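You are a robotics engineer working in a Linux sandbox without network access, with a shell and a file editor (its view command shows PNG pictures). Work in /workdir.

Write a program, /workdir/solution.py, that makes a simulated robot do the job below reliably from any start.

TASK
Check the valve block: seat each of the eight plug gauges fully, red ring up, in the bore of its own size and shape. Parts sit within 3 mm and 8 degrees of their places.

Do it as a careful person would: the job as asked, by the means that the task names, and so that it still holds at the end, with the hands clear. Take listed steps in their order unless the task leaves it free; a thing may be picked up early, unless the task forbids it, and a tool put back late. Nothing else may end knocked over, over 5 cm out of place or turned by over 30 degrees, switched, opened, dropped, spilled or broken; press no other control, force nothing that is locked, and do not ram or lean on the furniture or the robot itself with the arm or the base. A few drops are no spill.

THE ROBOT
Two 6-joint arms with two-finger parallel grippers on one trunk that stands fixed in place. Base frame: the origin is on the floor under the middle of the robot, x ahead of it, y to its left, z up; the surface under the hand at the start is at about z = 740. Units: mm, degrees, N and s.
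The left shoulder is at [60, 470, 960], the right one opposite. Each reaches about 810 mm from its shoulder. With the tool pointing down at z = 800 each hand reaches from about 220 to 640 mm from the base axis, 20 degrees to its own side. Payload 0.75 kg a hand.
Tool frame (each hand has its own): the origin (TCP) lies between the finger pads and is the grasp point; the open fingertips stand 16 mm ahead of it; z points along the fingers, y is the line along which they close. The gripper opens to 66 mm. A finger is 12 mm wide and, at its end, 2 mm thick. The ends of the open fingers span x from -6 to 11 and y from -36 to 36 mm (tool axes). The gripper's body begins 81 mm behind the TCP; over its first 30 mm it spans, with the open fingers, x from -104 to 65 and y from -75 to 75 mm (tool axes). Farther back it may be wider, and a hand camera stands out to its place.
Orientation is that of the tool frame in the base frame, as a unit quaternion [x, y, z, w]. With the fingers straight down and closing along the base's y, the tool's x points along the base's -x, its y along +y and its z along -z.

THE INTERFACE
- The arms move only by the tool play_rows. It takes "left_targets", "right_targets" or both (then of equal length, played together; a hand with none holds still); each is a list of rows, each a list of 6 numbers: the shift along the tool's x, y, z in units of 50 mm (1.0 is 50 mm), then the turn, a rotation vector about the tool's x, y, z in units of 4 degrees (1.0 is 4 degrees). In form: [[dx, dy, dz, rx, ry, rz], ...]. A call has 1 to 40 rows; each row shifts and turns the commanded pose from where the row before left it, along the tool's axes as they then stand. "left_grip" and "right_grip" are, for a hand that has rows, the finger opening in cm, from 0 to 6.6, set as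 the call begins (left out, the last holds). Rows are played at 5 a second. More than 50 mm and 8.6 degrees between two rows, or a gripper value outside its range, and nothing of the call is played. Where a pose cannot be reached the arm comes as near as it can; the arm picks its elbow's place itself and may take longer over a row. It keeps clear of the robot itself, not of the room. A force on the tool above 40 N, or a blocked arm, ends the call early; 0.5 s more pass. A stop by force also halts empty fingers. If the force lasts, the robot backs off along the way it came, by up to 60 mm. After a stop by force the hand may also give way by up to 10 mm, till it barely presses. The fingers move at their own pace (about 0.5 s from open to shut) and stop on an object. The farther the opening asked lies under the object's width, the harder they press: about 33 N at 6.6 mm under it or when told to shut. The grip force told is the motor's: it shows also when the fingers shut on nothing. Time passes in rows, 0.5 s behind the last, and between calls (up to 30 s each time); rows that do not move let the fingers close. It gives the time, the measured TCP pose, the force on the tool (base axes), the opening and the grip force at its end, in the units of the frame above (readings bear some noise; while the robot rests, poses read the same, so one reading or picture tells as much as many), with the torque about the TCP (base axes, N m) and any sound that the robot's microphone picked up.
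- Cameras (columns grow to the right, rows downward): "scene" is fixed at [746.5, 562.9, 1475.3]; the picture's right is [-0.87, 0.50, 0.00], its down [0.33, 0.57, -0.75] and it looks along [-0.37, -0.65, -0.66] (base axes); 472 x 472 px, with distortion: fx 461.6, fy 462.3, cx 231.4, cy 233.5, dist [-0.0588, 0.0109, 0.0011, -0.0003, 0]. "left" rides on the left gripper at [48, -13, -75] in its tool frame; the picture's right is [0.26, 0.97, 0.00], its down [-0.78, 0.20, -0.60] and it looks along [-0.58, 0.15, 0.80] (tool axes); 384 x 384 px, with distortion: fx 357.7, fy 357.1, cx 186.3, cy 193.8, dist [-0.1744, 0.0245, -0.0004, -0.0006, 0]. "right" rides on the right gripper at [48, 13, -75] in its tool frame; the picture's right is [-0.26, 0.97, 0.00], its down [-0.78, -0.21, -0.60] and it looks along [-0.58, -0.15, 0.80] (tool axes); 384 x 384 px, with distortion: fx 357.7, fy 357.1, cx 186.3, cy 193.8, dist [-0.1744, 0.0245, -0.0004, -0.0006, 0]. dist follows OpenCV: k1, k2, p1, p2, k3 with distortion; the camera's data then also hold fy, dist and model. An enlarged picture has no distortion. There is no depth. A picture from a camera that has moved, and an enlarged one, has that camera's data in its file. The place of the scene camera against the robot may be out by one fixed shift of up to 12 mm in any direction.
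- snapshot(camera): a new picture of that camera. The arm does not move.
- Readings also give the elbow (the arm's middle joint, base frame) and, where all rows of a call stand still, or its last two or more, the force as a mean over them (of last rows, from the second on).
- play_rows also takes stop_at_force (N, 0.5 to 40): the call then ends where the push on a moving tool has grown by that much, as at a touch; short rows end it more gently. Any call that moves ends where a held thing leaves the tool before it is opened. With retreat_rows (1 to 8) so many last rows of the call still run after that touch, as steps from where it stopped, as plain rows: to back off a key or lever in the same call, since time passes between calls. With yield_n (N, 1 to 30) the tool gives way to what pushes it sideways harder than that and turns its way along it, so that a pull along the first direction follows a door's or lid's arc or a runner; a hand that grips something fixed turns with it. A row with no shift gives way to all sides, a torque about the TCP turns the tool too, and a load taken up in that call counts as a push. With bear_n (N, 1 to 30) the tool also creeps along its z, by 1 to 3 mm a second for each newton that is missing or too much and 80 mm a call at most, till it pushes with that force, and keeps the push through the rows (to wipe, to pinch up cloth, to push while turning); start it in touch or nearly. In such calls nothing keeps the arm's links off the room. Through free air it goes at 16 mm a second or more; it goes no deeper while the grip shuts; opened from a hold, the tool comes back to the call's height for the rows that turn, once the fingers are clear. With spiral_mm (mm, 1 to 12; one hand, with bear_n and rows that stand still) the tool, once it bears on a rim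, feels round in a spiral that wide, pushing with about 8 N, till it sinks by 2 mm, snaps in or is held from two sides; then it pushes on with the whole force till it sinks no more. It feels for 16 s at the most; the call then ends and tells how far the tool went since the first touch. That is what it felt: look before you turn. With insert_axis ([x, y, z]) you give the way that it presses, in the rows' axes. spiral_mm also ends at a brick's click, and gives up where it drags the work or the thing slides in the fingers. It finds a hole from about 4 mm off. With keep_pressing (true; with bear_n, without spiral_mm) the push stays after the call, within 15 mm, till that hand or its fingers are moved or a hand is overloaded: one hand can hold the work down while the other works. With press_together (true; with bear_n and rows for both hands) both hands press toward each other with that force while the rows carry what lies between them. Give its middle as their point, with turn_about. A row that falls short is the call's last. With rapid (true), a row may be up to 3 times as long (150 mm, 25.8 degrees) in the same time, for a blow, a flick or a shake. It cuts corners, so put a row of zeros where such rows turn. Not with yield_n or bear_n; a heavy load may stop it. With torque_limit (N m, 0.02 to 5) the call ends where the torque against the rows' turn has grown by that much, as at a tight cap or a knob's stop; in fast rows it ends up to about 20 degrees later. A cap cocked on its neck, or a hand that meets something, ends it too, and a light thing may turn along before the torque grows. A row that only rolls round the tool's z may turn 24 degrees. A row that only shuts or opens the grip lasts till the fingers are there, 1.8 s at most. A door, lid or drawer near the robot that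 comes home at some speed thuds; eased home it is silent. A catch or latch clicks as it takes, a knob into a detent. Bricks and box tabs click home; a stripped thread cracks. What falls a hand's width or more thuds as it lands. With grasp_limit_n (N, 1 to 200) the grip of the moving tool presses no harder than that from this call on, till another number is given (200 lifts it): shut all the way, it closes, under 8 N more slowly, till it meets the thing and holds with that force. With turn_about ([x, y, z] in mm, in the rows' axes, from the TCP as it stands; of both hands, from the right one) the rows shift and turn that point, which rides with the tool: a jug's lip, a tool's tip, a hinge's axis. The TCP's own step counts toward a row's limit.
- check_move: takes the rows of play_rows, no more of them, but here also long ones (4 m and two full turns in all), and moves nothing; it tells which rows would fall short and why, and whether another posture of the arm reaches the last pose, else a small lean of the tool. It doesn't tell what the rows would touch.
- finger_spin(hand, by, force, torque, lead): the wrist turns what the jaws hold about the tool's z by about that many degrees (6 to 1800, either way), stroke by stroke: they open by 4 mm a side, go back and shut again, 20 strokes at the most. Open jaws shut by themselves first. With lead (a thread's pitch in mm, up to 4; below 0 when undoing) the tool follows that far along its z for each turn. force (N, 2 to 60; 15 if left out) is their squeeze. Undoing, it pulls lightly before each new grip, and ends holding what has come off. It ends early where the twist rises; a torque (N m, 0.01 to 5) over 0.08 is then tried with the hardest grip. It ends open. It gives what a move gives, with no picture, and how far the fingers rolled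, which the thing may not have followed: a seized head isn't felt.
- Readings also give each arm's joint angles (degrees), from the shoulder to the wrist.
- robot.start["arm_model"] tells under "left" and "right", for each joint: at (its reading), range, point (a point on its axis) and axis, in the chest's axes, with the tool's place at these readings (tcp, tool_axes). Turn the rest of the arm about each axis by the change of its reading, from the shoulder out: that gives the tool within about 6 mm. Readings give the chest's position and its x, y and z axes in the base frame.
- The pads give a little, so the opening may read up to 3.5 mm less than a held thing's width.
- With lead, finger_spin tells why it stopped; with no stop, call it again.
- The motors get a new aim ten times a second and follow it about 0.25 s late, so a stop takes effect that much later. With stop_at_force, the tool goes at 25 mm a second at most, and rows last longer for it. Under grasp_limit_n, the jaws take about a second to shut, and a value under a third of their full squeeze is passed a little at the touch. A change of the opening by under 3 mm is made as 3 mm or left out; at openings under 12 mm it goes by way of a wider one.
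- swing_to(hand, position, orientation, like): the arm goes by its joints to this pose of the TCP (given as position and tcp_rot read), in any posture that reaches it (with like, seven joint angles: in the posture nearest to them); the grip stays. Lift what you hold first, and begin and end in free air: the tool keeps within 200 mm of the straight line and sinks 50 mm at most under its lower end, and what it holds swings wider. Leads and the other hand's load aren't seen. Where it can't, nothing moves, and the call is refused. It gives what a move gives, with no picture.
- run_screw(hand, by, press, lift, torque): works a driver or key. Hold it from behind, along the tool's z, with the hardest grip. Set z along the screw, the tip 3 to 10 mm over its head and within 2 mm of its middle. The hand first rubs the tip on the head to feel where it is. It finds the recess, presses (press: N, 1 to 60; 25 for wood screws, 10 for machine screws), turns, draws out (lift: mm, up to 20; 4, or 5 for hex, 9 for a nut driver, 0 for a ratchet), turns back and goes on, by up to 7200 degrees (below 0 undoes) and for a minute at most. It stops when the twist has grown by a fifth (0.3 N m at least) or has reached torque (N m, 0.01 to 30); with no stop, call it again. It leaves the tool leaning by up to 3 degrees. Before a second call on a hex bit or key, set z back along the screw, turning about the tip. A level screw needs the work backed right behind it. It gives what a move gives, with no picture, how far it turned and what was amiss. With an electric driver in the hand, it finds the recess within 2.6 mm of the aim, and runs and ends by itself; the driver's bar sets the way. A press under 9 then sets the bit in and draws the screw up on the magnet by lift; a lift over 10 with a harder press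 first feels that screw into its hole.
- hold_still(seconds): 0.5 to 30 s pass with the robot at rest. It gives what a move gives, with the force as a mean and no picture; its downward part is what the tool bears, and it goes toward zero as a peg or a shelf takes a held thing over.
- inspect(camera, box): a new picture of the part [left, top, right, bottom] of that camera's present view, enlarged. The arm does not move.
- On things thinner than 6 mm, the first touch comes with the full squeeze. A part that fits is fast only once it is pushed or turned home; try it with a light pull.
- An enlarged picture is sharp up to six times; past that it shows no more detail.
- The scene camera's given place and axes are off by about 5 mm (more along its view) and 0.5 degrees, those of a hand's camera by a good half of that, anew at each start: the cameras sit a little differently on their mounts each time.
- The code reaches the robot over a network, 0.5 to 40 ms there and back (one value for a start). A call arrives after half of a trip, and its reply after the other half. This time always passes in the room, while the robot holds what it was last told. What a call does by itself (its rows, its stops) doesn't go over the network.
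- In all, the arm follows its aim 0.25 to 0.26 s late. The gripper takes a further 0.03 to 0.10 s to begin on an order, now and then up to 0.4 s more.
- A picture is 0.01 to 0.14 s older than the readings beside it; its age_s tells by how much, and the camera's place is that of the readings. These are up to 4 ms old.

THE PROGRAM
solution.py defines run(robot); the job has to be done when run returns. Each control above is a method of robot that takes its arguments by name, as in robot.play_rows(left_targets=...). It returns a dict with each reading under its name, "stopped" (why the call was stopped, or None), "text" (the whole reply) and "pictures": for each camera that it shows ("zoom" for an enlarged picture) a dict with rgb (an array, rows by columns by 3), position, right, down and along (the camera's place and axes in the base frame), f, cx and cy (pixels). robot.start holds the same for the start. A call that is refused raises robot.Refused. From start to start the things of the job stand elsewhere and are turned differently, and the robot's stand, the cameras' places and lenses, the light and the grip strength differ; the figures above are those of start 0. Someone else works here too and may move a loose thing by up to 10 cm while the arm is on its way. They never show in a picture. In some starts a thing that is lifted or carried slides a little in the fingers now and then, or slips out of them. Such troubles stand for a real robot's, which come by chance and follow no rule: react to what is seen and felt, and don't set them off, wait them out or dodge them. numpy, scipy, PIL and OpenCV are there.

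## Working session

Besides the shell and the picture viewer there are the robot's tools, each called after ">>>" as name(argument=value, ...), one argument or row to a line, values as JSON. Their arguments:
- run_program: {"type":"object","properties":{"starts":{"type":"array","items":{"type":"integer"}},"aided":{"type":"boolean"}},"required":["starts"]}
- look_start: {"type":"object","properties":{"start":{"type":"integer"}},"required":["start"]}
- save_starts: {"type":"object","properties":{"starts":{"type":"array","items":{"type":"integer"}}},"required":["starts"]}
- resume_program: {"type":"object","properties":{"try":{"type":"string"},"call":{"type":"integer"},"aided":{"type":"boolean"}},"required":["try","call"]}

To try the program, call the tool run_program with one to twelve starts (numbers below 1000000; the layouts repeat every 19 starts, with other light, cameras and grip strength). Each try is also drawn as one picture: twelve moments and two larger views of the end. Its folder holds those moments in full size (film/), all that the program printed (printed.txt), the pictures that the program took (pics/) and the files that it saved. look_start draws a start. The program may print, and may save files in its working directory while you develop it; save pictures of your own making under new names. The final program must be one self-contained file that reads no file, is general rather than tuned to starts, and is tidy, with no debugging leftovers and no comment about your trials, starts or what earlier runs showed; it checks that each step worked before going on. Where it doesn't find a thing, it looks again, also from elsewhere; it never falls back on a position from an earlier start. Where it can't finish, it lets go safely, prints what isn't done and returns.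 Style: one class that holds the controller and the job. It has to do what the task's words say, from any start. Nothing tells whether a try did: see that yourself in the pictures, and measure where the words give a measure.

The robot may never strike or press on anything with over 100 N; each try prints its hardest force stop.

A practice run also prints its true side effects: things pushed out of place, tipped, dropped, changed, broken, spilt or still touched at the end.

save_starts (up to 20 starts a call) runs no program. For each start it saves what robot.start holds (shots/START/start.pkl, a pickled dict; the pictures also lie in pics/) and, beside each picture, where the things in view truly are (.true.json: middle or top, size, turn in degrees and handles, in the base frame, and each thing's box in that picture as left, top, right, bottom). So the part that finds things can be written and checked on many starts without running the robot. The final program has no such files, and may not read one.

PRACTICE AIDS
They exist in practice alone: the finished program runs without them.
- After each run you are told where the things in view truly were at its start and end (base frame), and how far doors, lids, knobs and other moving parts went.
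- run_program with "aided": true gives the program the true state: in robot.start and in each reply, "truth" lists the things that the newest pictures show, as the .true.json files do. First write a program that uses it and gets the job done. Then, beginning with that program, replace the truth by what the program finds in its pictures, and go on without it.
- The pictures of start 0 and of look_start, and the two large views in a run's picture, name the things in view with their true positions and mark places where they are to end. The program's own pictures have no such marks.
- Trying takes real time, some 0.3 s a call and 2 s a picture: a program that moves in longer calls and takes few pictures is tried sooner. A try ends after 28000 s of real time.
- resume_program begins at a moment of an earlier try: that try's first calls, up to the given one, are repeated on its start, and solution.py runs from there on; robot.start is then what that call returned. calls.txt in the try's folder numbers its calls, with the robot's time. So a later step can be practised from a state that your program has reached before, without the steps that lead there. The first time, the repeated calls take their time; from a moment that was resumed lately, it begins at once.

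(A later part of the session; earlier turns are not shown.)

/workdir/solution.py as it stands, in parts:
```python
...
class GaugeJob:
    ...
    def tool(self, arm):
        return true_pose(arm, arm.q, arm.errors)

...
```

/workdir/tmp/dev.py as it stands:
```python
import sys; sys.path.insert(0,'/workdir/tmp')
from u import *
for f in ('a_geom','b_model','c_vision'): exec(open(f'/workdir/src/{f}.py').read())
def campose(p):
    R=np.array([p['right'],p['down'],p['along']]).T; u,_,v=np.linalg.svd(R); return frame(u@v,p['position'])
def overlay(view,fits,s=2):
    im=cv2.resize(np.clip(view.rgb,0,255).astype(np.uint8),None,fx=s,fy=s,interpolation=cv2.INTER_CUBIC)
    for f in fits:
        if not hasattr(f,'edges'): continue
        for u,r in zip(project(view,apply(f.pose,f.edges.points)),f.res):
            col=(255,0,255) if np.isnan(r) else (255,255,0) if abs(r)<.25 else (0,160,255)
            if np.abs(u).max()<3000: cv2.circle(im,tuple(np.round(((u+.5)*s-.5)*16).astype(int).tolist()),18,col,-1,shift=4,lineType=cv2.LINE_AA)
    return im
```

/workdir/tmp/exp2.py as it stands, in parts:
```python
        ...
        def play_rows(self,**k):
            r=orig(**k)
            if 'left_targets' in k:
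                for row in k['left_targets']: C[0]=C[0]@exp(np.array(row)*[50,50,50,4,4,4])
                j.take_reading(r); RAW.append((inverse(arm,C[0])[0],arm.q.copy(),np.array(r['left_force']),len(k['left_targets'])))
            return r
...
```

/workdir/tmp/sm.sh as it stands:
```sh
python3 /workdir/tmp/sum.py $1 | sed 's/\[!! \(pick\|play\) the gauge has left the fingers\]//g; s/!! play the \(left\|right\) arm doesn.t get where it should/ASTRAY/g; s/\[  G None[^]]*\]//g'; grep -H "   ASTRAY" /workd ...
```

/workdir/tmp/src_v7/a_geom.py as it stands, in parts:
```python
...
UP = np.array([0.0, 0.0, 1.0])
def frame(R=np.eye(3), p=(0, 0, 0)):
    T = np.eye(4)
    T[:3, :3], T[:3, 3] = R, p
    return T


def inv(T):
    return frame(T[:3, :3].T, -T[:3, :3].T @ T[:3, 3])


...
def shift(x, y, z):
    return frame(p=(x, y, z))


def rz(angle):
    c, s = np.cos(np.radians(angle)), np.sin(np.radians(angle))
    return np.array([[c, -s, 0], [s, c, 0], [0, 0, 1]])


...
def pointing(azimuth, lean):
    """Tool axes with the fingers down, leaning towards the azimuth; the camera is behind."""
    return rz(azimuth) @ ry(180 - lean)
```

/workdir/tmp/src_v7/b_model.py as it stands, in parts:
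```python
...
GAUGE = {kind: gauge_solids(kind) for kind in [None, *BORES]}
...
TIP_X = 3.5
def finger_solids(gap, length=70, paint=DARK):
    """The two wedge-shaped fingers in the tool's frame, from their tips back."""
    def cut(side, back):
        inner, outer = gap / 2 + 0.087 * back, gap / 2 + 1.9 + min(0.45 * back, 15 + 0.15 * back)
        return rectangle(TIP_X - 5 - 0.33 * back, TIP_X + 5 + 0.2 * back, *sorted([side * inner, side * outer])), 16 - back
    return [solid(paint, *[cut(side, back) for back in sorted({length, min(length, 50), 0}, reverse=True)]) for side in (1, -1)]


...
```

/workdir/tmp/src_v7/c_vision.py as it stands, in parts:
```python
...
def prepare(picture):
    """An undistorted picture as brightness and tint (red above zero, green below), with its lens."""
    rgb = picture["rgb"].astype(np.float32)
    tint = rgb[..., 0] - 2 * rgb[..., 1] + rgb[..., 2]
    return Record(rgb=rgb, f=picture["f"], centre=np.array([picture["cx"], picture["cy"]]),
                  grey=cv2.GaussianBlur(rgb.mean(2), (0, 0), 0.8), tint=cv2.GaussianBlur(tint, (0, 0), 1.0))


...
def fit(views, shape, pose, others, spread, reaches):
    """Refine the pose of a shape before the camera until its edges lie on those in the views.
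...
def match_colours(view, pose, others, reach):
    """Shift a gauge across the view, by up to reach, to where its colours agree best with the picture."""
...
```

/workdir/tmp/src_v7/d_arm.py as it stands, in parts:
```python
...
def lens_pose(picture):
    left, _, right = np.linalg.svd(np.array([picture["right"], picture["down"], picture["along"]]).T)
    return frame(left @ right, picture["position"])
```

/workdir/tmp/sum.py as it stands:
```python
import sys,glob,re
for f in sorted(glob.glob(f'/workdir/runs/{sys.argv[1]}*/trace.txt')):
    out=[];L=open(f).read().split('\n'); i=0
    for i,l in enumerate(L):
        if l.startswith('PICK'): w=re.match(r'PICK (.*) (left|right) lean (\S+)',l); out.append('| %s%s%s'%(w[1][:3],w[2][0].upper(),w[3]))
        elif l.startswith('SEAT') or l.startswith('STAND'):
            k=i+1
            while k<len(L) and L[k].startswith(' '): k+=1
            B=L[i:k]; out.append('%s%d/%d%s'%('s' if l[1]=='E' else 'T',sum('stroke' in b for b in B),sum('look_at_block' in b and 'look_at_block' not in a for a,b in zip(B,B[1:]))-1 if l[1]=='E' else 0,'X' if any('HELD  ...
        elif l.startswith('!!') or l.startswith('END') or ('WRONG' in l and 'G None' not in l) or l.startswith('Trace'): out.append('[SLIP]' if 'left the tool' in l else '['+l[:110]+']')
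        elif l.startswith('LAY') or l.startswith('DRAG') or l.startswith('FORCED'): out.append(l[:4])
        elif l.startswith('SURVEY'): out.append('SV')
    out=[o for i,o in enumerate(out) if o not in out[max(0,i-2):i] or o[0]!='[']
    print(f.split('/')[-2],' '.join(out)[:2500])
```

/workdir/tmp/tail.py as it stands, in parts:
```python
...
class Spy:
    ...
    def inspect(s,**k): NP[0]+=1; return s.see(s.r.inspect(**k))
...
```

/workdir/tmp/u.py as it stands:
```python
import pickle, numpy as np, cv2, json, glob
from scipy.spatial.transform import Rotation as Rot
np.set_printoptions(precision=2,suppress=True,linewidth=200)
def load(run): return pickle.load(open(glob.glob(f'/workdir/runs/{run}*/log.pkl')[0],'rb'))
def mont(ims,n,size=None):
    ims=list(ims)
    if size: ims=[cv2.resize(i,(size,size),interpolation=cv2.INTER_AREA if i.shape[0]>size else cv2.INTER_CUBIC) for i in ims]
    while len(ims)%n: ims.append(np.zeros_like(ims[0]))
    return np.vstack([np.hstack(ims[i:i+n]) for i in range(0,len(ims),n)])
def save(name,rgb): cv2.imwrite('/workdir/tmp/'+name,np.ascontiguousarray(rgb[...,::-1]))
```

>>> run_program(
  starts=[92],
  aided=true,
)

```text
start 92: the program ran to its end; ended at 439 s after 475 calls; force stops 0; side effects: none; picture: runs/056_start92/film.png
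truly, at the start (base frame, mm): square plug gauge middle [286.0, 273.0, 781.0], turned -125.0 degrees; small round plug gauge middle [533.0, 346.0, 781.0], turned -65.0 degrees; triangle plug gauge middle [598.0, 91.0, 781.0], turned -58.0 degrees; large round plug gauge middle [530.0, 148.0, 781.0], turned 25.0 degrees; medium round plug gauge middle [367.0, -124.0, 781.0], turned 117.0 degrees; flat plug gauge middle [330.0, 53.0, 781.0], turned -134.0 degrees; hexagon plug gauge middle [644.0, 179.0, 781.0], turned -79.0 degrees; half round plug gauge middle [626.0, 31.0, 781.0], turned 62.0 degrees; gauge holder middle [458.0, 243.0, 748.0], turned -90.0 degrees; valve block middle [448.0, 88.0, 753.0], turned -90.0 degrees; brown mailer right inner wall middle [390.0, 470.0, 741.0], turned to 0.0 degrees (shut 90.0, open 0.0); gauge block case middle [553.0, 428.0, 752.0], turned -4.0 degrees; brown mailer right wall top middle [390.0, 497.0, 741.0], turned to 0.0 degrees (shut 90.0, open 0.0); brown mailer right outer wall middle [390.0, 525.0, 741.0], turned to -0.0 degrees (shut 90.0, open 0.0); brown mailer right front ear middle [314.0, 531.0, 741.0], turned to -0.0 degrees (shut 90.0, open 0.0); brown mailer right back ear middle [465.0, 531.0, 741.0], turned to 0.0 degrees (shut 90.0, open 0.0)
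truly, at the end (base frame, mm): square plug gauge middle [471.0, 19.0, 789.0], turned 120.0 degrees; small round plug gauge middle [425.0, 65.0, 789.0], turned -112.0 degrees; triangle plug gauge middle [471.0, 157.0, 789.0], turned -50.0 degrees; large round plug gauge middle [425.0, 157.0, 789.0], turned 22.0 degrees; medium round plug gauge middle [471.0, 65.0, 789.0], turned 138.0 degrees; flat plug gauge middle [425.0, 111.0, 789.0], turned 145.0 degrees; hexagon plug gauge middle [425.0, 19.0, 789.0], turned -70.0 degrees; half round plug gauge middle [471.0, 111.0, 789.0], turned 55.0 degrees; brown mailer right front ear middle [314.0, 531.0, 741.0], turned to -0.0 degrees (shut 90.0, open 0.0); brown mailer front wall middle [313.0, 638.0, 741.0], turned to 0.0 degrees (shut 90.0, open 0.0); brown mailer right outer wall middle [390.0, 525.0, 741.0], turned to -0.0 degrees (shut 90.0, open 0.0); brown mailer right wall top middle [390.0, 497.0, 741.0], turned to 0.0 degrees (shut 90.0, open 0.0); brown mailer middle [390.0, 638.0, 741.0], turned -90.0 degrees; brown mailer right inner wall middle [390.0, 470.0, 741.0], turned to 0.0 degrees (shut 90.0, open 0.0); brown mailer right back ear middle [465.0, 531.0, 741.0], turned to 0.0 degrees (shut 90.0, open 0.0); brown mailer back wall middle [467.0, 638.0, 741.0], turned to -0.0 degrees (shut 90.0, open 0.0)
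truly, parts that move: brown mailer right inner wall turns from 90 (shut) to 0 (open) degrees: 0 at the start, 0 to 0 on the way, 0 at the end; brown mailer right wall top turns from 90 (shut) to 0 (open) degrees: 0 at the start, 0 to 0 on the way, 0 at the end; brown mailer right outer wall turns from 90 (shut) to 0 (open) degrees: -0 at the start, -0 to -0 on the way, -0 at the end; brown mailer right front ear turns from 90 (shut) to 0 (open) degrees: -0 at the start, -0 to -0 on the way, -0 at the end; brown mailer right back ear turns from 90 (shut) to 0 (open) degrees: 0 at the start, 0 to 0 on the way, 0 at the end; brown mailer front wall turns from 90 (shut) to 0 (open) degrees: 0 at the start, 0 to 0 on the way, 0 at the end; brown mailer back wall turns from 90 (shut) to 0 (open) degrees: -0 at the start, -0 to -0 on the way, -0 at the end; brown mailer right lid wing turns from 90 (shut) to 0 (open) degrees: 0 at the start, 0 to 0 on the way, 0 at the end
All eight gauges are seated.
END t=438 c=475 pictures 202 cpu 47
```

```bash
cd /workdir; cp tmp/final_a.py solution.py; bash tmp/sm.sh 056 | cut -c1-900; grep -n "^PICK\|^SEAT\|^STAND\|^LAY\|^DRAG\|^SURVEY\|!!\|  G " runs/056_start92/trace.txt | cut -c1-160; cat tmp/show.py
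```

```text
056_start92 SV | squL20 s3/1 | medL30 s2/1 | triL25 s2/1 | flaL0 s2/1 | hexL25 s3/2 | larL20 s2/1 | smaL20 s5/1 | halL45 T2/0 | halL5 s3/1 SV [END t=438 c=475 pictures 202 cpu 47]
1:SURVEY t=0 c=0
46:  G medium round [ 361.3 -113.3  781. ] tilt 0 margin 0.51 truth ok [ 1.1 -0.5  0. ] yaw 0 tilt 0
47:  G flat [323.2  63.3 781. ] tilt 0 margin 0.80 truth ok [-0.1 -0.9  0. ] yaw -0 tilt 0
48:  G square [277.3 283.4 781. ] tilt 0 margin 0.78 truth ok [-2.  -0.7  0. ] yaw 0 tilt 0
49:  G half round [619.8  43.4 781. ] tilt 0 margin 0.74 truth ok [0.5 1.2 0. ] yaw -0 tilt 0
50:  G triangle [591.5 102.8 781. ] tilt 0 margin 0.79 truth ok [0.3 0.6 0. ] yaw -0 tilt 0
51:  G large round [523.5 159.5 781. ] tilt 0 margin 0.82 truth ok [0.2 0.3 0. ] yaw -0 tilt 0
52:  G hexagon [637.8 191.1 781. ] tilt 0 margin 0.64 truth ok [0.5 1.  0. ] yaw -0 tilt 0
53:  G small round [521.5 356.1 781. ] tilt 0 margin 0.96 truth ok [-4.7 -1.1  0. ] yaw -0 tilt 0
64:PICK square left lean 20 az 111 [277.3 283.4 740. ] t=30 c=41
75:SEAT square t=57 c=54
91:PICK medium round left lean 30 az 3 [ 361.3 -113.3  740. ] t=86 c=87
102:SEAT medium round t=103 c=99
125:PICK triangle left lean 25 az 1 [591.5 102.8 740. ] t=127 c=127
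138:SEAT triangle t=147 c=143
153:PICK flat left lean 0 az 13 [323.2  63.3 740. ] t=170 c=171
164:SEAT flat t=185 c=183
187:PICK hexagon left lean 25 az -3 [637.8 191.1 740. ] t=210 c=213
198:SEAT hexagon t=232 c=229
219:PICK large round left lean 20 az 3 [523.5 159.5 740. ] t=261 c=270
230:SEAT large round t=277 c=282
245:PICK small round left lean 20 az 2 [521.5 356.1 740. ] t=297 c=311
256:SEAT small round t=313 c=323
274:PICK half round left lean 45 az -1 [619.8  43.4 740. ] t=343 c=364
285:STAND half round [333.3 138.2 740. ] t=364 c=380
297:PICK half round left lean 5 az 1 [334.7 140.6 740. ] t=394 c=415
308:SEAT half round t=411 c=431
332:SURVEY t=434 c=464
from dev import *
def lg(run): return pickle.load(open(glob.glob(f'/workdir/runs/{run}*/log.pkl')[0],'rb'))
def vw(j): return prepare(dict(rgb=cv2.imdecode(np.frombuffer(j['jpg'],np.uint8),1),f=j['f'],cx=j['cx'],cy=j['cy']))
def ov(e,k=0,s=2):
    v=vw(e[2][k]); v.rgb=255*(v.rgb/255)**.8; im=overlay(v,[Record(pose=e[4],edges=Record(points=e[5]),res=e[6])],s)
    return cv2.putText(im,'%s %s %.2f'%(e[0],e[1],e[7]),(5,25),0,.9,(255,255,0),2)
if __name__=='__main__':
    ims=[]
    for a in sys.argv[1:]:
        if '_' in a: L=lg(a); continue
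        i,k=(a+':0').split(':')[:2]; ims.append(ov(L[int(i)],int(k)))
    save('z.png',mont(ims,3 if len(ims)>4 else 2,500 if len(ims)>4 else 640))
```

```bash
cd /workdir; python3 - <<'E'
import re,json,glob
L=[l.split() for l in open('runs/055_start92/calls.txt')]
out=[]
for l in L:
    t=float(l[1])
    if 290<t<560: out.append('%s:%s:%s'%(l[0],l[1],l[3][:2]))
print(' '.join(out))
f=sorted(glob.glob('runs/055_start92/pics/*.json')); print(f[100:104]); print(open(f[100]).read()[:700])
E
sed -n 1,60p tmp/dev.py | cut -c1-220
```

```text
302:290.8:sw 303:291.9:ho 304:292.6:sw 305:293.6:ho 306:293.7:in 307:295.4:pl 308:295.5:in 309:297.3:pl 310:297.3:in 311:298.9:pl 312:303.6:pl 313:306.0:pl 314:306.0:in 315:307.5:pl 316:307.5:in 317:308.5:pl 318:308.5:in 319:310.3:pl 320:310.4:in 321:311.2:sw 322:312.0:sw 323:312.8:sw 324:313.8:ho 325:315.6:pl 326:318.1:pl 327:318.1:in 328:321.0:pl 329:321.0:in 330:321.1:in 331:321.1:in 332:321.2:in 333:322.8:pl 334:322.9:in 335:324.3:pl 336:325.0:sw 337:325.8:sw 338:326.6:sw 339:327.6:ho 340:327.6:in 341:327.7:in 342:327.7:in 343:327.8:in 344:327.8:in 345:328.7:sw 346:329.5:sw 347:330.3:sw 348:331.3:ho 349:332.1:sw 350:332.9:sw 351:333.7:sw 352:334.7:ho 353:335.5:sw 354:336.5:ho 355:336.5:in 356:338.3:pl 357:338.3:in 358:340.1:pl 359:340.2:in 360:341.8:pl 361:346.9:pl 362:349.2:pl 363:349.3:in 364:352.2:pl 365:352.2:in 366:353.2:pl 367:353.2:in 368:355.2:pl 369:355.3:in 370:356.1:sw 371:356.9:sw 372:357.7:sw 373:358.7:ho 374:360.5:pl 375:363.0:pl 376:363.0:in 377:370.6:pl 378:370.7:in 379:372.3:pl 380:372.3:in 381:373.1:sw 382:373.9:sw 383:374.6:sw 384:375.7:ho 385:377.2:pl 386:377.2:in 387:378.1:sw 388:378.9:sw 389:379.6:sw 390:380.7:ho 391:380.7:in 392:381.5:sw 393:382.5:ho 394:382.6:in 395:383.7:pl 396:384.9:pl 397:386.0:pl 398:387.2:pl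 399:388.9:pl 400:388.9:in 401:390.7:pl 402:397.3:pl 403:397.3:in 404:397.4:in 405:397.4:in 406:397.5:in 407:397.6:in 408:397.6:in 409:397.7:in 410:397.8:in 411:397.8:in 412:397.9:in 413:398.2:in 414:401.8:pl 415:406.0:pl 416:406.0:in 417:407.0:pl 418:407.0:in 419:408.4:pl 420:408.5:in 421:410.3:pl 422:412.2:pl 423:412.2:in 424:414.0:pl 425:416.6:pl 426:416.6:in 427:418.1:sw 428:419.1:sw 429:420.1:sw 430:421.1:sw 431:422.1:sw 432:423.1:sw 433:424.2:ho 434:424.2:in 435:425.8:pl 436:425.8:in 437:426.6:sw 438:427.4:sw 439:428.1:sw 440:429.2:ho 441:430.7:pl 442:430.8:in 443:431.6:sw 444:432.4:sw 445:433.2:sw 446:434.2:ho 447:434.2:in 448:435.0:sw 449:436.0:ho 450:436.1:in 451:437.2:pl 452:438.4:pl 453:439.5:pl 454:440.7:pl 455:442.4:pl 456:442.4:in 457:444.6:pl 458:445.7:sw 459:446.7:sw 460:447.7:sw 461:448.7:sw 462:449.7:sw 463:450.8:sw 464:451.8:sw 465:452.8:sw 466:453.8:ho 467:453.9:in 468:453.9:in 469:454.0:in 470:454.1:in 471:454.1:in 472:454.2:in 473:454.2:in 474:454.3:in 475:454.4:in 476:454.5:in 477:454.7:in 478:458.5:pl 479:462.0:pl 480:462.1:in 481:463.6:pl 482:463.7:in 483:465.1:pl 484:465.1:in 485:466.9:pl 486:470.6:pl 487:470.7:in 488:470.7:in 489:470.8:in 490:470.9:in 491:470.9:in 492:471.0:in 493:471.1:in 494:471.1:in 495:471.2:in 496:471.3:in 497:471.5:in 498:477.4:pl 499:477.4:in 500:480.0:pl 501:480.0:in 502:481.4:pl 503:481.4:in 504:483.2:pl 505:485.0:pl 506:485.0:in 507:485.9:sw 508:486.6:sw 509:487.4:sw 510:488.4:ho 511:490.2:pl 512:492.7:pl 513:492.8:in 514:503.4:pl 515:505.0:pl 516:505.7:sw 517:506.5:sw 518:507.2:sw 519:508.3:ho 520:509.8:pl 521:510.6:sw 522:511.4:sw 523:512.2:sw 524:513.2:ho 525:514.0:sw 526:515.0:ho 527:516.7:pl 528:519.3:pl 529:526.0:pl 530:526.1:in 531:526.1:in 532:526.2:in 533:526.2:in 534:526.3:in 535:526.4:in 536:526.4:in 537:526.5:in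 538:526.5:in 539:526.6:in 540:526.9:in 541:533.8:pl 542:533.8:in 543:536.7:pl 544:536.7:in 545:537.7:pl 546:537.7:in 547:539.3:pl 548:539.3:in 549:541.1:pl 550:542.9:pl 551:542.9:in 552:543.7:sw 553:544.5:sw 554:545.3:sw 555:546.3:ho 556:548.1:pl 557:550.6:pl 558:550.6:in 559:552.0:sw 560:552.9:sw 561:553.9:sw 562:554.8:sw 563:555.7:sw 564:556.6:sw 565:557.6:sw 566:558.5:sw 567:559.5:ho 568:559.5:in
['runs/055_start92/pics/232_zoom.json', 'runs/055_start92/pics/233_zoom.json', 'runs/055_start92/pics/234_zoom.json', 'runs/055_start92/pics/235_zoom.json']
{"position": [449.7, 70.8, 918.1], "right": [-0.912, -0.4087, 0.0336], "down": [-0.306, 0.7327, 0.6079], "along": [-0.2732, 0.5441, -0.7933], "f": 676.7, "cx": 386.1, "cy": 385.3, "age_s": 0.025}
import sys; sys.path.insert(0,'/workdir/tmp')
from u import *
for f in ('a_geom','b_model','c_vision'): exec(open(f'/workdir/src/{f}.py').read())
def campose(p):
    R=np.array([p['right'],p['down'],p['along']]).T; u,_,v=np.linalg.svd(R); return frame(u@v,p['position'])
def overlay(view,fits,s=2):
    im=cv2.resize(np.clip(view.rgb,0,255).astype(np.uint8),None,fx=s,fy=s,interpolation=cv2.INTER_CUBIC)
    for f in fits:
        if not hasattr(f,'edges'): continue
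        for u,r in zip(project(view,apply(f.pose,f.edges.points)),f.res):
            col=(255,0,255) if np.isnan(r) else (255,255,0) if abs(r)<.25 else (0,160,255)
            if np.abs(u).max()<3000: cv2.circle(im,tuple(np.round(((u+.5)*s-.5)*16).astype(int).tolist()),18,col,-1,shift=4,lineType=cv2.LINE_AA)
    return im
```

```bash
cd /workdir/tmp; cat > pc.py <<'E'
import sys,glob,cv2,numpy as np
run=sys.argv[1]; d=glob.glob(f'/workdir/runs/{run}*')[0]
L=[l.split() for l in open(d+'/calls.txt')]; ins=[(int(l[0]),l[1]) for l in L if l[3]=='inspect']
f=sorted(glob.glob(d+'/pics/*_zoom.png'),key=lambda p:int(p.split('/')[-1].split('_')[0])); assert len(f)==len(ins),(len(f),len(ins))
M={c:(p,t) for (c,t),p in zip(ins,f)}
ims=[]
for a in sys.argv[2:]:
    p,t=M[int(a)]; im=cv2.resize(cv2.imread(p),(330,330),interpolation=cv2.INTER_AREA); ims.append(cv2.putText(im,f'{a} {t}s',(4,18),0,.6,(0,255,255),2))
while len(ims)%5: ims.append(ims[0]*0)
cv2.imwrite('/workdir/tmp/z.png',np.vstack([np.hstack(ims[i:i+5]) for i in range(0,len(ims),5)]))
E
python3 pc.py 055_start92 363 369 376 378 391 394 400 403 416 420 423 426 434 447 450 456 467 480 484 487
```

```text
(no output)
```

View /workdir/tmp/z.png

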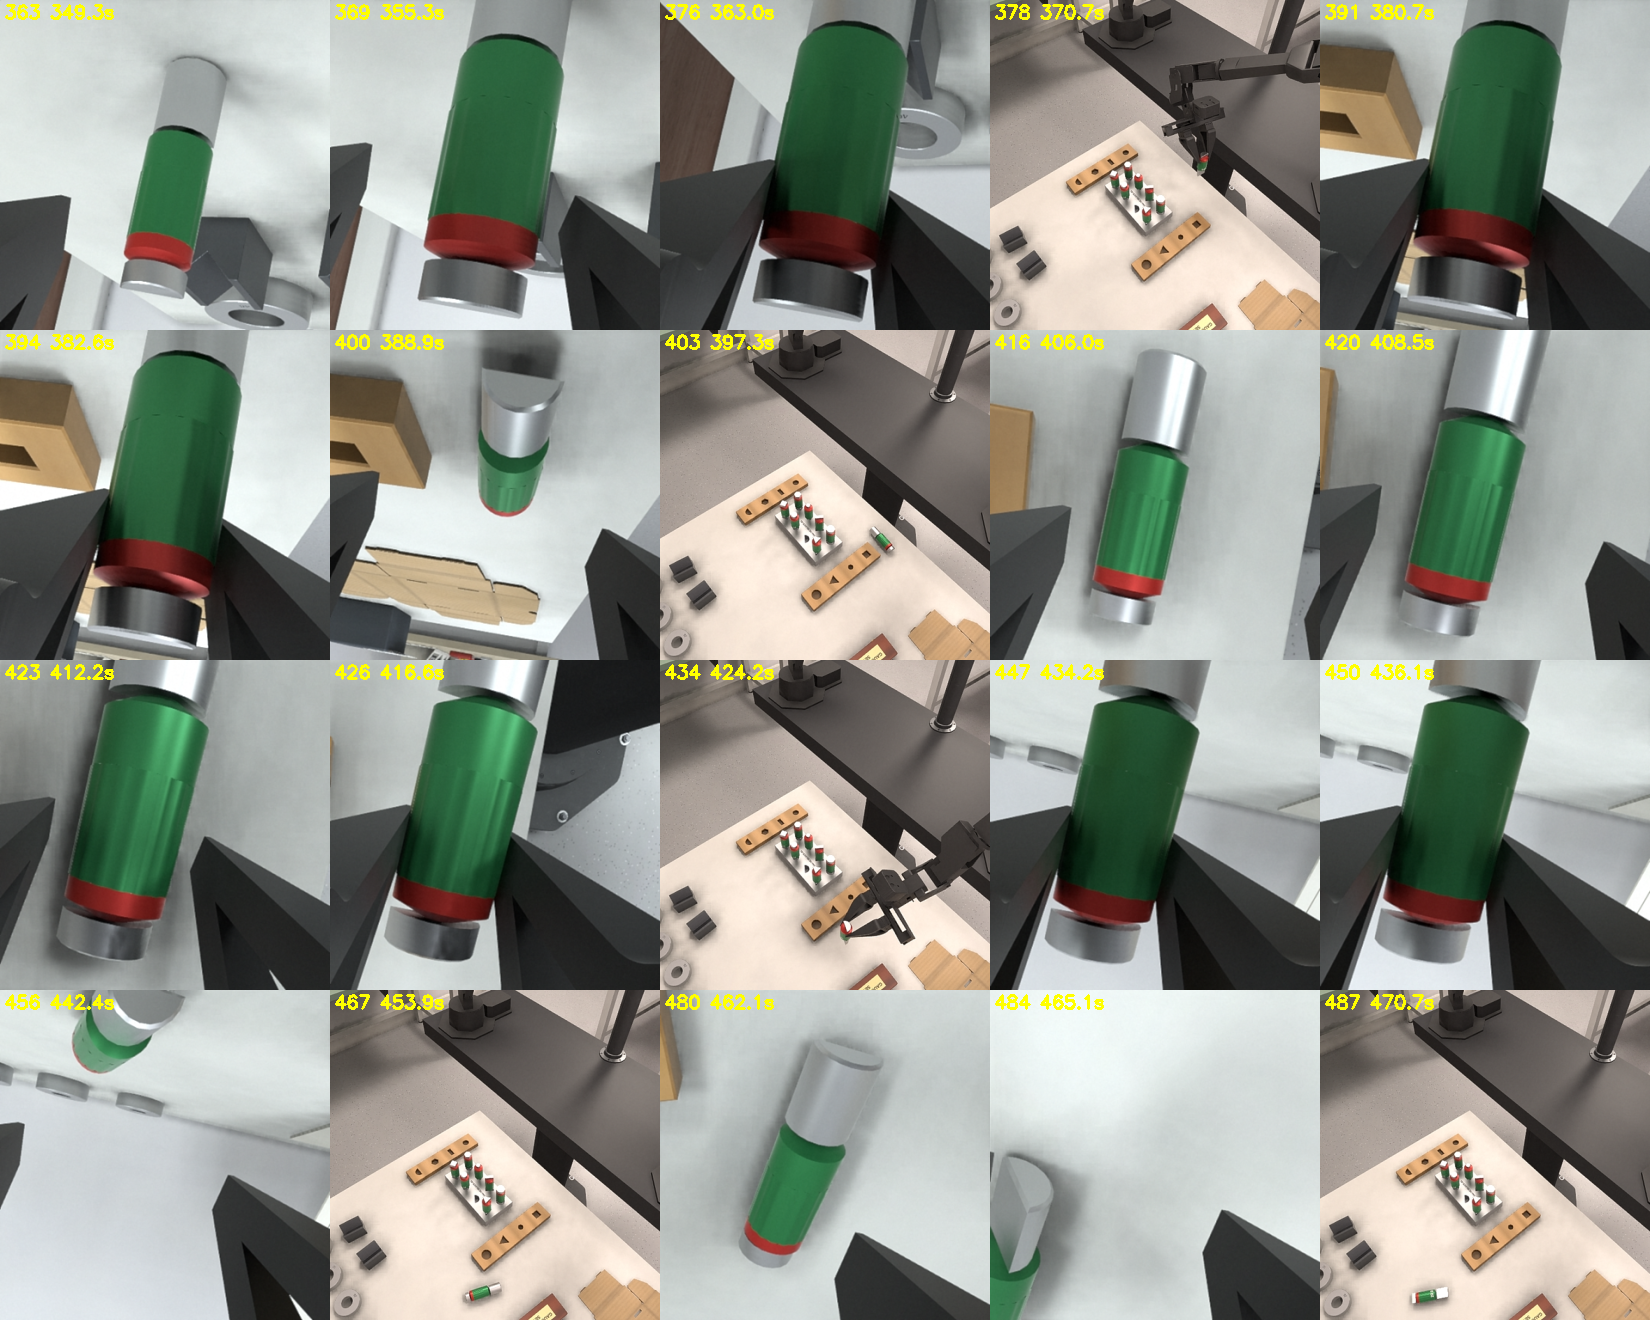

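```bash
cd /workdir; cat tmp/rel_test.py; ls runs | tail -32 | tr '\n' ' '; echo; cat runs/053*/solution.py | head -60; python3 - <<'E'
import json,glob
f=glob.glob('/workdir/shots/*/pics/*scene*.true.json')[0]
d=json.load(open(f)); 
for t in (d if isinstance(d,list) else d.get('things',[])):
    if 'half' in t['name']: print(t)
E
```

```text
# ---- release test
RNG=np.random.default_rng(5); CNT=[0]; RES=[]
_ease=GaugeJob.ease_off
def ease(s,arm):
    CNT[0]+=1; v=CNT[0]%3>0; h=inv(arm.grip); s.robot.truth.pop('half round',None); s.picture(arm); t=s.robot.truth.get('half round',{}).get('tilt')
    RES.append([v,round(leaning(h)),round(arm.q[3]),round(wrap(90-heading(h[:3,1]))) if arm.held.kind else None,t])
    if v: _ease(s,arm)
GaugeJob.ease_off=ease
_lg=GaugeJob.let_go
def let_go(s,arm,gap):
    g=_lg(s,arm,gap)
    if RES and len(RES[-1])==5:
        s.robot.hold_still(seconds=1); s.robot.truth.pop('half round',None); s.picture(arm); RES[-1].append(s.robot.truth.get('half round',{}).get('tilt',90)); say('REL',RES[-1])
    return g
GaugeJob.let_go=let_go
def advance(s):
    arm=s.holder()
    if CNT[0]>=21: return True
    if arm:
        g=arm.held; s.park(s.arms[arm.side<0]); s.rise(arm); s.measure_grip(arm); hands=spun([inv(arm.grip)]); opts=[]
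        for spot,t in s.spots:
            if room(spot[None,None],s.posts(g)[3:])[0]<30 or t>2: continue
            c=effort(arm,shift(*spot)@hands,OPEN_GAP,s.posts(g),s.table)[0]
            opts+=[(c[k]+RNG.uniform(0,12),shift(*spot)@TURNS[k]) for k in range(0,72,3) if c[k]<12]
        if not opts or abs(leaning(inv(arm.grip)))>75: return s.put_down(arm)
        return s.stand(arm,min(opts,key=lambda o:o[0])[1])
    g=[g for g in s.gauges if g.kind=='half round' or not upright(g.pose)]
    if not g: return True
    g=g[0]
    if upright(g.pose):
        hands=STANDING_GRASPS; c=np.array([s.pick_costs(a,hands,g.pose,s.posts(g)) for a in s.arms])
        c=c+RNG.uniform(0,8,c.shape)+20*(leaning(hands)<24)+6*(leaning(hands)>58)
    else:
        s.spots=s.spots; al=s.gauges; ch=None
        for o in al: o.was,o.seated=o.seated,o is not g
        try: ch=s.choose()
        finally:
            for o in al: o.seated=o.was
        return ch[0](*ch[1:]) if ch else True
    if not np.isfinite(c.min()): return True
    i,j,k=np.unravel_index(c.argmin(),c.shape); return s.pick(s.arms[i],g,hands[j,k],opening(g.pose))
GaugeJob.advance=advance
048_start73 049_start73 050_start73 051_start73 052_start11 052_start57 052_start59 052_start72 052_start73 052_start74 053_start59 054_start76 054_start77 054_start78 054_start79 054_start80 054_start81 054_start82 054_start83 054_start84 054_start85 055_start86 055_start87 055_start88 055_start89 055_start90 055_start91 055_start92 055_start93 055_start94 055_start95 056_start92 
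import numpy as np
def run(robot):
    def tr(tag):
        r=robot.inspect(camera='right',box=[0,0,384,384])
        print(tag,[{k:v for k,v in t.items() if k in('centre','tilt')} for t in r.get('truth',[]) or [] if 'half' in t['name']])
    def pr(r): print(r['t'],r['right_position'],r['right_force'],r['right_finger_gap'],r['right_gripper_force'],r['stopped'],end=' ')
    pr(robot.start); tr('before')
    for g in (2.62,2.62,4.8):
        pr(robot.play_rows(right_targets=[[0]*6]*1,right_grip=g,grasp_limit_n=200)); tr(g)
{'name': 'half round plug gauge', 'centre': [511.0, -200.0, 781.0], 'size': [23.0, 23.0, 82.0], 'yaw': -137.0, 'tilt': 0, 'foot_top_z': [740.0, 822.0], 'box': [107, 263, 123, 296]}
```

```bash
cd /workdir/tmp; cat > step_head.py <<'E'

np.set_printoptions(precision=2,suppress=True,linewidth=200)
class Probe:
    def __init__(s,robot,hand,lean,yaw):
        s.r,s.h=robot,hand; s.lean=lean; s.pose=None; s.ref=None; s.yaw=yaw; s.last=robot.start
    def look(s,tag):
        rep=s.r.inspect(camera=s.h,box=[0,0,384,384]); p=rep['pictures']['zoom']; v=prepare(p); cam=lens_pose(p)
        l=s.last; tool=frame(Rotation.from_quat(l[s.h+'_tcp_rot']).as_matrix(),l[s.h+'_position']); eye=inv(tool)@cam
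        others=[(b,inv(eye)) for b in finger_solids(l[s.h+'_finger_gap'])]
        if s.pose is None:
            g=inv(eye)@inv(frame(pointing(0,s.lean),61*UP)@shift(-TIP_X,0,-9))
            g=match_colours(v,g,others,15); g=fit([v],GAUGE[None],g,others,[8,8,8,10,10,.01],(4,3,2,1.2)).pose
            rs=[fit([v],GAUGE['half round'],g@frame(rz(a)),others,[3,3,3,3,3,15],(2,1,.6,.5)) for a in range(s.yaw-60,s.yaw+61,15)]
            r=max(rs,key=lambda r:r.share)
        else: r=fit([v],GAUGE['half round'],s.pose,others,[5,5,5,5,5,3],(4,3,2,1,.6,.5))
        s.pose=r.pose; w=cam@r.pose
        if s.ref is None: s.ref=w; s.t0=tool; print('hand dir in gauge frame',inv(w)[:3,:3]@tool[:3,2])
        d=inv(s.ref)@w; R=s.ref[:3,:3].T
        tr=[t['tilt'] for t in rep.get('truth',[]) or [] if 'half' in t['name']]
        print('%-6s'%tag,'s%.2f'%r.share,'foot',d[:3,3],'tilt(x=round)',np.degrees(d[:2,2]),'tcp',R@(tool[:3,3]-s.t0[:3,3]),'F',R@np.array(l[s.h+'_force']),'gap',l[s.h+'_finger_gap'],l[s.h+'_gripper_force'],'true',tr)
    def grip(s,gap,limit,n=3):
        s.last=s.r.play_rows(**{s.h+'_targets':[[0.]*6]*n,s.h+'_grip':gap/10,'grasp_limit_n':limit}); s.look('%g/%g'%(gap,limit))
    def hold(s,t=.5):
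        s.last=s.r.hold_still(seconds=t); s.look('hold')
E
cat > stepmk.sh <<'E'
cd /workdir; cat src/a_geom.py src/b_model.py src/c_vision.py src/d_arm.py tmp/step_head.py - > solution.py
E
bash stepmk.sh <<'E'
def run(robot):
    p=Probe(robot,'left',45,180); p.look('start')
    for l in (10,4,1): p.grip(0,l)
    p.grip(26.2,200); p.hold(); p.grip(48,200)
E
```

```text
(no output)
```

>>> resume_program(
  try="055_start92",
  call=393,
  aided=true,
)

```text
start 92: the program ran to its end; ended at 390 s after 13 calls; force stops 0; side effects: none; picture: runs/057_start92/film.png
truly, at the start (base frame, mm): square plug gauge middle [286.0, 273.0, 781.0], turned -125.0 degrees; small round plug gauge middle [533.0, 346.0, 781.0], turned -65.0 degrees; triangle plug gauge middle [598.0, 91.0, 781.0], turned -58.0 degrees; large round plug gauge middle [530.0, 148.0, 781.0], turned 25.0 degrees; medium round plug gauge middle [367.0, -124.0, 781.0], turned 117.0 degrees; flat plug gauge middle [330.0, 53.0, 781.0], turned -134.0 degrees; hexagon plug gauge middle [644.0, 179.0, 781.0], turned -79.0 degrees; half round plug gauge middle [626.0, 31.0, 781.0], turned 62.0 degrees; gauge holder middle [458.0, 243.0, 748.0], turned -90.0 degrees; valve block middle [448.0, 88.0, 753.0], turned -90.0 degrees; brown mailer right inner wall middle [390.0, 470.0, 741.0], turned to 0.0 degrees (shut 90.0, open 0.0); gauge block case middle [553.0, 428.0, 752.0], turned -4.0 degrees; brown mailer right wall top middle [390.0, 497.0, 741.0], turned to 0.0 degrees (shut 90.0, open 0.0); brown mailer right outer wall middle [390.0, 525.0, 741.0], turned to -0.0 degrees (shut 90.0, open 0.0); brown mailer right front ear middle [314.0, 531.0, 741.0], turned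 to -0.0 degrees (shut 90.0, open 0.0); brown mailer right back ear middle [465.0, 531.0, 741.0], turned to 0.0 degrees (shut 90.0, open 0.0)
truly, at the end (base frame, mm): square plug gauge middle [471.0, 19.0, 789.0], turned 120.0 degrees; small round plug gauge middle [425.0, 65.0, 789.0], turned -113.0 degrees; triangle plug gauge middle [471.0, 157.0, 789.0], turned -50.0 degrees; large round plug gauge middle [425.0, 157.0, 789.0], turned 17.0 degrees; medium round plug gauge middle [471.0, 65.0, 789.0], turned 133.0 degrees; flat plug gauge middle [425.0, 111.0, 789.0], turned -35.0 degrees; hexagon plug gauge middle [425.0, 19.0, 789.0], turned -70.0 degrees; half round plug gauge middle [304.0, 172.0, 781.0], turned 175.0 degrees; valve block middle [448.0, 88.0, 753.0], turned -90.0 degrees; gauge holder middle [458.0, 243.0, 748.0], turned -90.0 degrees; gauge holder middle [458.0, -67.0, 748.0], turned -90.0 degrees; brown mailer right inner wall middle [390.0, 470.0, 741.0], turned to 0.0 degrees (shut 90.0, open 0.0); brown mailer right wall top middle [390.0, 497.0, 741.0], turned to 0.0 degrees (shut 90.0, open 0.0); gauge block case middle [553.0, 428.0, 752.0], turned -4.0 degrees; brown mailer right front ear middle [314.0, 531.0, 741.0], turned to -0.0 degrees (shut 90.0, open 0.0); brown mailer right outer wall middle [390.0, 525.0, 741.0], turned to -0.0 degrees (shut 90.0, open 0.0)
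truly, parts that move: brown mailer right inner wall turns from 90 (shut) to 0 (open) degrees: 0 at the start, 0 to 0 on the way, 0 at the end; brown mailer right wall top turns from 90 (shut) to 0 (open) degrees: 0 at the start, 0 to 0 on the way, 0 at the end; brown mailer right outer wall turns from 90 (shut) to 0 (open) degrees: -0 at the start, -0 to -0 on the way, -0 at the end; brown mailer right front ear turns from 90 (shut) to 0 (open) degrees: -0 at the start, -0 to -0 on the way, -0 at the end; brown mailer right back ear turns from 90 (shut) to 0 (open) degrees: 0 at the start, 0 to 0 on the way, 0 at the end; brown mailer front wall turns from 90 (shut) to 0 (open) degrees: 0 at the start, 0 to 0 on the way, 0 at the end; brown mailer back wall turns from 90 (shut) to 0 (open) degrees: -0 at the start, -0 to -0 on the way, -0 at the end
hand dir in gauge frame [-0.7   0.09 -0.7 ]
start  s0.78 foot [0. 0. 0.] tilt(x=round) [0. 0.] tcp [0. 0. 0.] F [-1.18 -2.5   5.03] gap 22.4 32.8 true [0]
0/10   s0.77 foot [ 0.12  0.22 -0.28] tilt(x=round) [-0.01 -0.12] tcp [0. 0. 0.] F [ 0.84 -0.67  4.77] gap 22.4 10.9 true [0]
0/4    s0.76 foot [-0.22  0.35  0.08] tilt(x=round) [-0.26  0.22] tcp [-0.36  0.39 -0.47] F [2.8  0.99 4.2 ] gap 22.8 4.2 true [1]
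0/1    s0.76 foot [0.03 0.27 0.06] tilt(x=round) [-0.73 -0.04] tcp [-0.75 -0.16 -0.74] F [-4.33 -4.31  3.05] gap 22.8 2.6 true [1]
26.2/200 s0.73 foot [-0.01  0.45 -0.13] tilt(x=round) [-0.13 -0.31] tcp [-0.98  0.19 -1.61] F [-5.34 -3.3   3.34] gap 26.0 0.1 true [0]
hold   s0.75 foot [-0.01  0.44 -0.05] tilt(x=round) [-0.14 -0.28] tcp [-1.    0.29 -1.6 ] F [-2.92 -4.1   2.6 ] gap 26.0 0.1 true [0]
48/200 s0.75 foot [-0.04  0.47 -0.05] tilt(x=round) [-0.09 -0.21] tcp [-1.07  0.69 -1.66] F [ 0.12 -0.43  1.36] gap 48.0 0.0 true [0]
```

```bash
cd /workdir/tmp; bash stepmk.sh <<'E'
def run(robot):
    p=Probe(robot,'left',45,180); p.look('start'); print(robot.start['left_position'],robot.start['left_tcp_rot'],robot.start['text'][:600])
    for _ in range(3): p.look('again')
    p.hold()
E
```

```text
(no output)
```

>>> resume_program(
  try="055_start92",
  call=398,
  aided=true,
)

```text
start 92: the program ran to its end; ended at 389 s after 6 calls; force stops 0; side effects: plug gauge half round is still touched; picture: runs/058_start92/film.png
truly, at the start (base frame, mm): square plug gauge middle [286.0, 273.0, 781.0], turned -125.0 degrees; small round plug gauge middle [533.0, 346.0, 781.0], turned -65.0 degrees; triangle plug gauge middle [598.0, 91.0, 781.0], turned -58.0 degrees; large round plug gauge middle [530.0, 148.0, 781.0], turned 25.0 degrees; medium round plug gauge middle [367.0, -124.0, 781.0], turned 117.0 degrees; flat plug gauge middle [330.0, 53.0, 781.0], turned -134.0 degrees; hexagon plug gauge middle [644.0, 179.0, 781.0], turned -79.0 degrees; half round plug gauge middle [626.0, 31.0, 781.0], turned 62.0 degrees; gauge holder middle [458.0, 243.0, 748.0], turned -90.0 degrees; valve block middle [448.0, 88.0, 753.0], turned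 -90.0 degrees; brown mailer right inner wall middle [390.0, 470.0, 741.0], turned to 0.0 degrees (shut 90.0, open 0.0); gauge block case middle [553.0, 428.0, 752.0], turned -4.0 degrees; brown mailer right wall top middle [390.0, 497.0, 741.0], turned to 0.0 degrees (shut 90.0, open 0.0); brown mailer right outer wall middle [390.0, 525.0, 741.0], turned to -0.0 degrees (shut 90.0, open 0.0); brown mailer right front ear middle [314.0, 531.0, 741.0], turned to -0.0 degrees (shut 90.0, open 0.0); brown mailer right back ear middle [465.0, 531.0, 741.0], turned to 0.0 degrees (shut 90.0, open 0.0)
truly, at the end (base frame, mm): square plug gauge middle [471.0, 19.0, 789.0], turned 120.0 degrees; small round plug gauge middle [425.0, 65.0, 789.0], turned -113.0 degrees; triangle plug gauge middle [471.0, 157.0, 789.0], turned -50.0 degrees; large round plug gauge middle [425.0, 157.0, 789.0], turned 17.0 degrees; medium round plug gauge middle [471.0, 65.0, 789.0], turned 133.0 degrees; flat plug gauge middle [425.0, 111.0, 789.0], turned -35.0 degrees; hexagon plug gauge middle [425.0, 19.0, 789.0], turned -70.0 degrees; half round plug gauge middle [304.0, 177.0, 781.0], turned 175.0 degrees; valve block middle [448.0, 88.0, 753.0], turned -90.0 degrees; gauge holder middle [458.0, 243.0, 748.0], turned -90.0 degrees; gauge holder middle [458.0, -67.0, 748.0], turned -90.0 degrees; brown mailer right inner wall middle [390.0, 470.0, 741.0], turned to 0.0 degrees (shut 90.0, open 0.0); brown mailer right wall top middle [390.0, 497.0, 741.0], turned to 0.0 degrees (shut 90.0, open 0.0); gauge block case middle [553.0, 428.0, 752.0], turned -4.0 degrees; brown mailer right front ear middle [314.0, 531.0, 741.0], turned to -0.0 degrees (shut 90.0, open 0.0); brown mailer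 right outer wall middle [390.0, 525.0, 741.0], turned to -0.0 degrees (shut 90.0, open 0.0)
truly, parts that move: brown mailer right inner wall turns from 90 (shut) to 0 (open) degrees: 0 at the start, 0 to 0 on the way, 0 at the end; brown mailer right wall top turns from 90 (shut) to 0 (open) degrees: 0 at the start, 0 to 0 on the way, 0 at the end; brown mailer right outer wall turns from 90 (shut) to 0 (open) degrees: -0 at the start, -0 to -0 on the way, -0 at the end; brown mailer right front ear turns from 90 (shut) to 0 (open) degrees: -0 at the start, -0 to -0 on the way, -0 at the end; brown mailer right back ear turns from 90 (shut) to 0 (open) degrees: 0 at the start, 0 to 0 on the way, 0 at the end
hand dir in gauge frame [-0.78  0.11 -0.61]
start  s0.85 foot [0. 0. 0.] tilt(x=round) [ 0. -0.] tcp [0. 0. 0.] F [-3.76 -3.49  3.32] gap 26.0 0.1 true [7]
[303.6, 174.7, 812.2] [-0.523, 0.756, 0.271, 0.284] t: 387.2
left_position: [303.6, 174.7, 812.2]
left_tcp_rot: [-0.523, 0.756, 0.271, 0.284]
left_force: [-2.5, 4.5, 3.3]
left_mean force: [-2.84, 4.73, 2.78]
left_wrist_torque: [0.01, 0.05, -0.03]
left_finger_gap: 26.0
left_gripper_force: 0.1
left_joint angles: [63.8, 43.7, 0.0, 84.5, -26.3, 91.2, 142.1]
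left_elbow: [170.1, 244.9, 1136.0]
right_position: [304.8, -578.0, 1010.5]
right_tcp_rot: [0.19, 0.982, 0.003, 0.011]
right_force: [-0.6, -0.2, -0.4]
right_mean force: [0.3, 0.13, -0.3]
right_wrist_torque: [0.0, 0.0, 0.02]
right_finger_gap: 66.0
right_gripper_force: 0.0
right_joint angles: [-24.
again  s0.84 foot [0.02 0.02 0.01] tilt(x=round) [-0.02 -0.04] tcp [0. 0. 0.] F [-3.76 -3.49  3.32] gap 26.0 0.1 true [7]
again  s0.84 foot [0.01 0.03 0.  ] tilt(x=round) [-0.03 -0.05] tcp [0. 0. 0.] F [-3.76 -3.49  3.32] gap 26.0 0.1 true [7]
again  s0.83 foot [0.06 0.02 0.01] tilt(x=round) [-0.07 -0.03] tcp [0. 0. 0.] F [-3.76 -3.49  3.32] gap 26.0 0.1 true [7]
hold   s0.82 foot [ 0.03  0.05 -0.  ] tilt(x=round) [-0.02  0.04] tcp [-0.01  0.1   0.01] F [-3.52 -3.22  3.03] gap 26.0 0.4 true [7]
```

```bash
cd /workdir/tmp; bash stepmk.sh <<'E'
def run(robot):
    p=Probe(robot,'left',45,180); p.look('start'); print(robot.start['left_position'],robot.start['left_tcp_rot'],robot.start['left_joint angles'])
    p.hold(); print(p.last['left_position'])
E
```

```text
(no output)
```

>>> resume_program(
  try="055_start92",
  call=397,
  aided=true,
)

```text
start 92: the program ran to its end; ended at 387 s after 3 calls; force stops 0; side effects: plug gauge half round is still touched; picture: runs/059_start92/film.png
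truly, at the start (base frame, mm): square plug gauge middle [286.0, 273.0, 781.0], turned -125.0 degrees; small round plug gauge middle [533.0, 346.0, 781.0], turned -65.0 degrees; triangle plug gauge middle [598.0, 91.0, 781.0], turned -58.0 degrees; large round plug gauge middle [530.0, 148.0, 781.0], turned 25.0 degrees; medium round plug gauge middle [367.0, -124.0, 781.0], turned 117.0 degrees; flat plug gauge middle [330.0, 53.0, 781.0], turned -134.0 degrees; hexagon plug gauge middle [644.0, 179.0, 781.0], turned -79.0 degrees; half round plug gauge middle [626.0, 31.0, 781.0], turned 62.0 degrees; gauge holder middle [458.0, 243.0, 748.0], turned -90.0 degrees; valve block middle [448.0, 88.0, 753.0], turned -90.0 degrees; brown mailer right inner wall middle [390.0, 470.0, 741.0], turned to 0.0 degrees (shut 90.0, open 0.0); gauge block case middle [553.0, 428.0, 752.0], turned -4.0 degrees; brown mailer right wall top middle [390.0, 497.0, 741.0], turned to 0.0 degrees (shut 90.0, open 0.0); brown mailer right outer wall middle [390.0, 525.0, 741.0], turned to -0.0 degrees (shut 90.0, open 0.0); brown mailer right front ear middle [314.0, 531.0, 741.0], turned to -0.0 degrees (shut 90.0, open 0.0); brown mailer right back ear middle [465.0, 531.0, 741.0], turned to 0.0 degrees (shut 90.0, open 0.0)
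truly, at the end (base frame, mm): square plug gauge middle [471.0, 19.0, 789.0], turned 120.0 degrees; small round plug gauge middle [425.0, 65.0, 789.0], turned -113.0 degrees; triangle plug gauge middle [471.0, 157.0, 789.0], turned -50.0 degrees; large round plug gauge middle [425.0, 157.0, 789.0], turned 17.0 degrees; medium round plug gauge middle [471.0, 65.0, 789.0], turned 133.0 degrees; flat plug gauge middle [425.0, 111.0, 789.0], turned -35.0 degrees; hexagon plug gauge middle [425.0, 19.0, 789.0], turned -70.0 degrees; half round plug gauge middle [304.0, 173.0, 781.0], turned 175.0 degrees; valve block middle [448.0, 88.0, 753.0], turned -90.0 degrees; gauge holder middle [458.0, 243.0, 748.0], turned -90.0 degrees; gauge holder middle [458.0, -67.0, 748.0], turned -90.0 degrees; brown mailer right inner wall middle [390.0, 470.0, 741.0], turned to 0.0 degrees (shut 90.0, open 0.0); brown mailer right wall top middle [390.0, 497.0, 741.0], turned to 0.0 degrees (shut 90.0, open 0.0); gauge block case middle [553.0, 428.0, 752.0], turned -4.0 degrees; brown mailer right front ear middle [314.0, 531.0, 741.0], turned to -0.0 degrees (shut 90.0, open 0.0); brown mailer right outer wall middle [390.0, 525.0, 741.0], turned to -0.0 degrees (shut 90.0, open 0.0)
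truly, parts that move: brown mailer right inner wall turns from 90 (shut) to 0 (open) degrees: 0 at the start, 0 to 0 on the way, 0 at the end; brown mailer right wall top turns from 90 (shut) to 0 (open) degrees: 0 at the start, 0 to 0 on the way, 0 at the end; brown mailer right outer wall turns from 90 (shut) to 0 (open) degrees: -0 at the start, -0 to -0 on the way, -0 at the end; brown mailer right front ear turns from 90 (shut) to 0 (open) degrees: -0 at the start, -0 to -0 on the way, -0 at the end; brown mailer right back ear turns from 90 (shut) to 0 (open) degrees: 0 at the start, 0 to 0 on the way, 0 at the end
hand dir in gauge frame [-0.71  0.11 -0.69]
start  s0.75 foot [0. 0. 0.] tilt(x=round) [-0. -0.] tcp [0. 0. 0.] F [-4.07 -3.87  3.55] gap 22.8 3.2 true [1]
[303.6, 174.5, 812.9] [-0.522, 0.757, 0.271, 0.283] [63.9, 43.6, 0.0, 84.5, -26.3, 91.2, 142.0]
hold   s0.76 foot [0.   0.07 0.05] tilt(x=round) [ 0.01 -0.  ] tcp [-0.02  0.1   0.01] F [-3.79 -3.71  3.47] gap 22.8 3.7 true [1]
[303.7, 174.5, 812.9]
```

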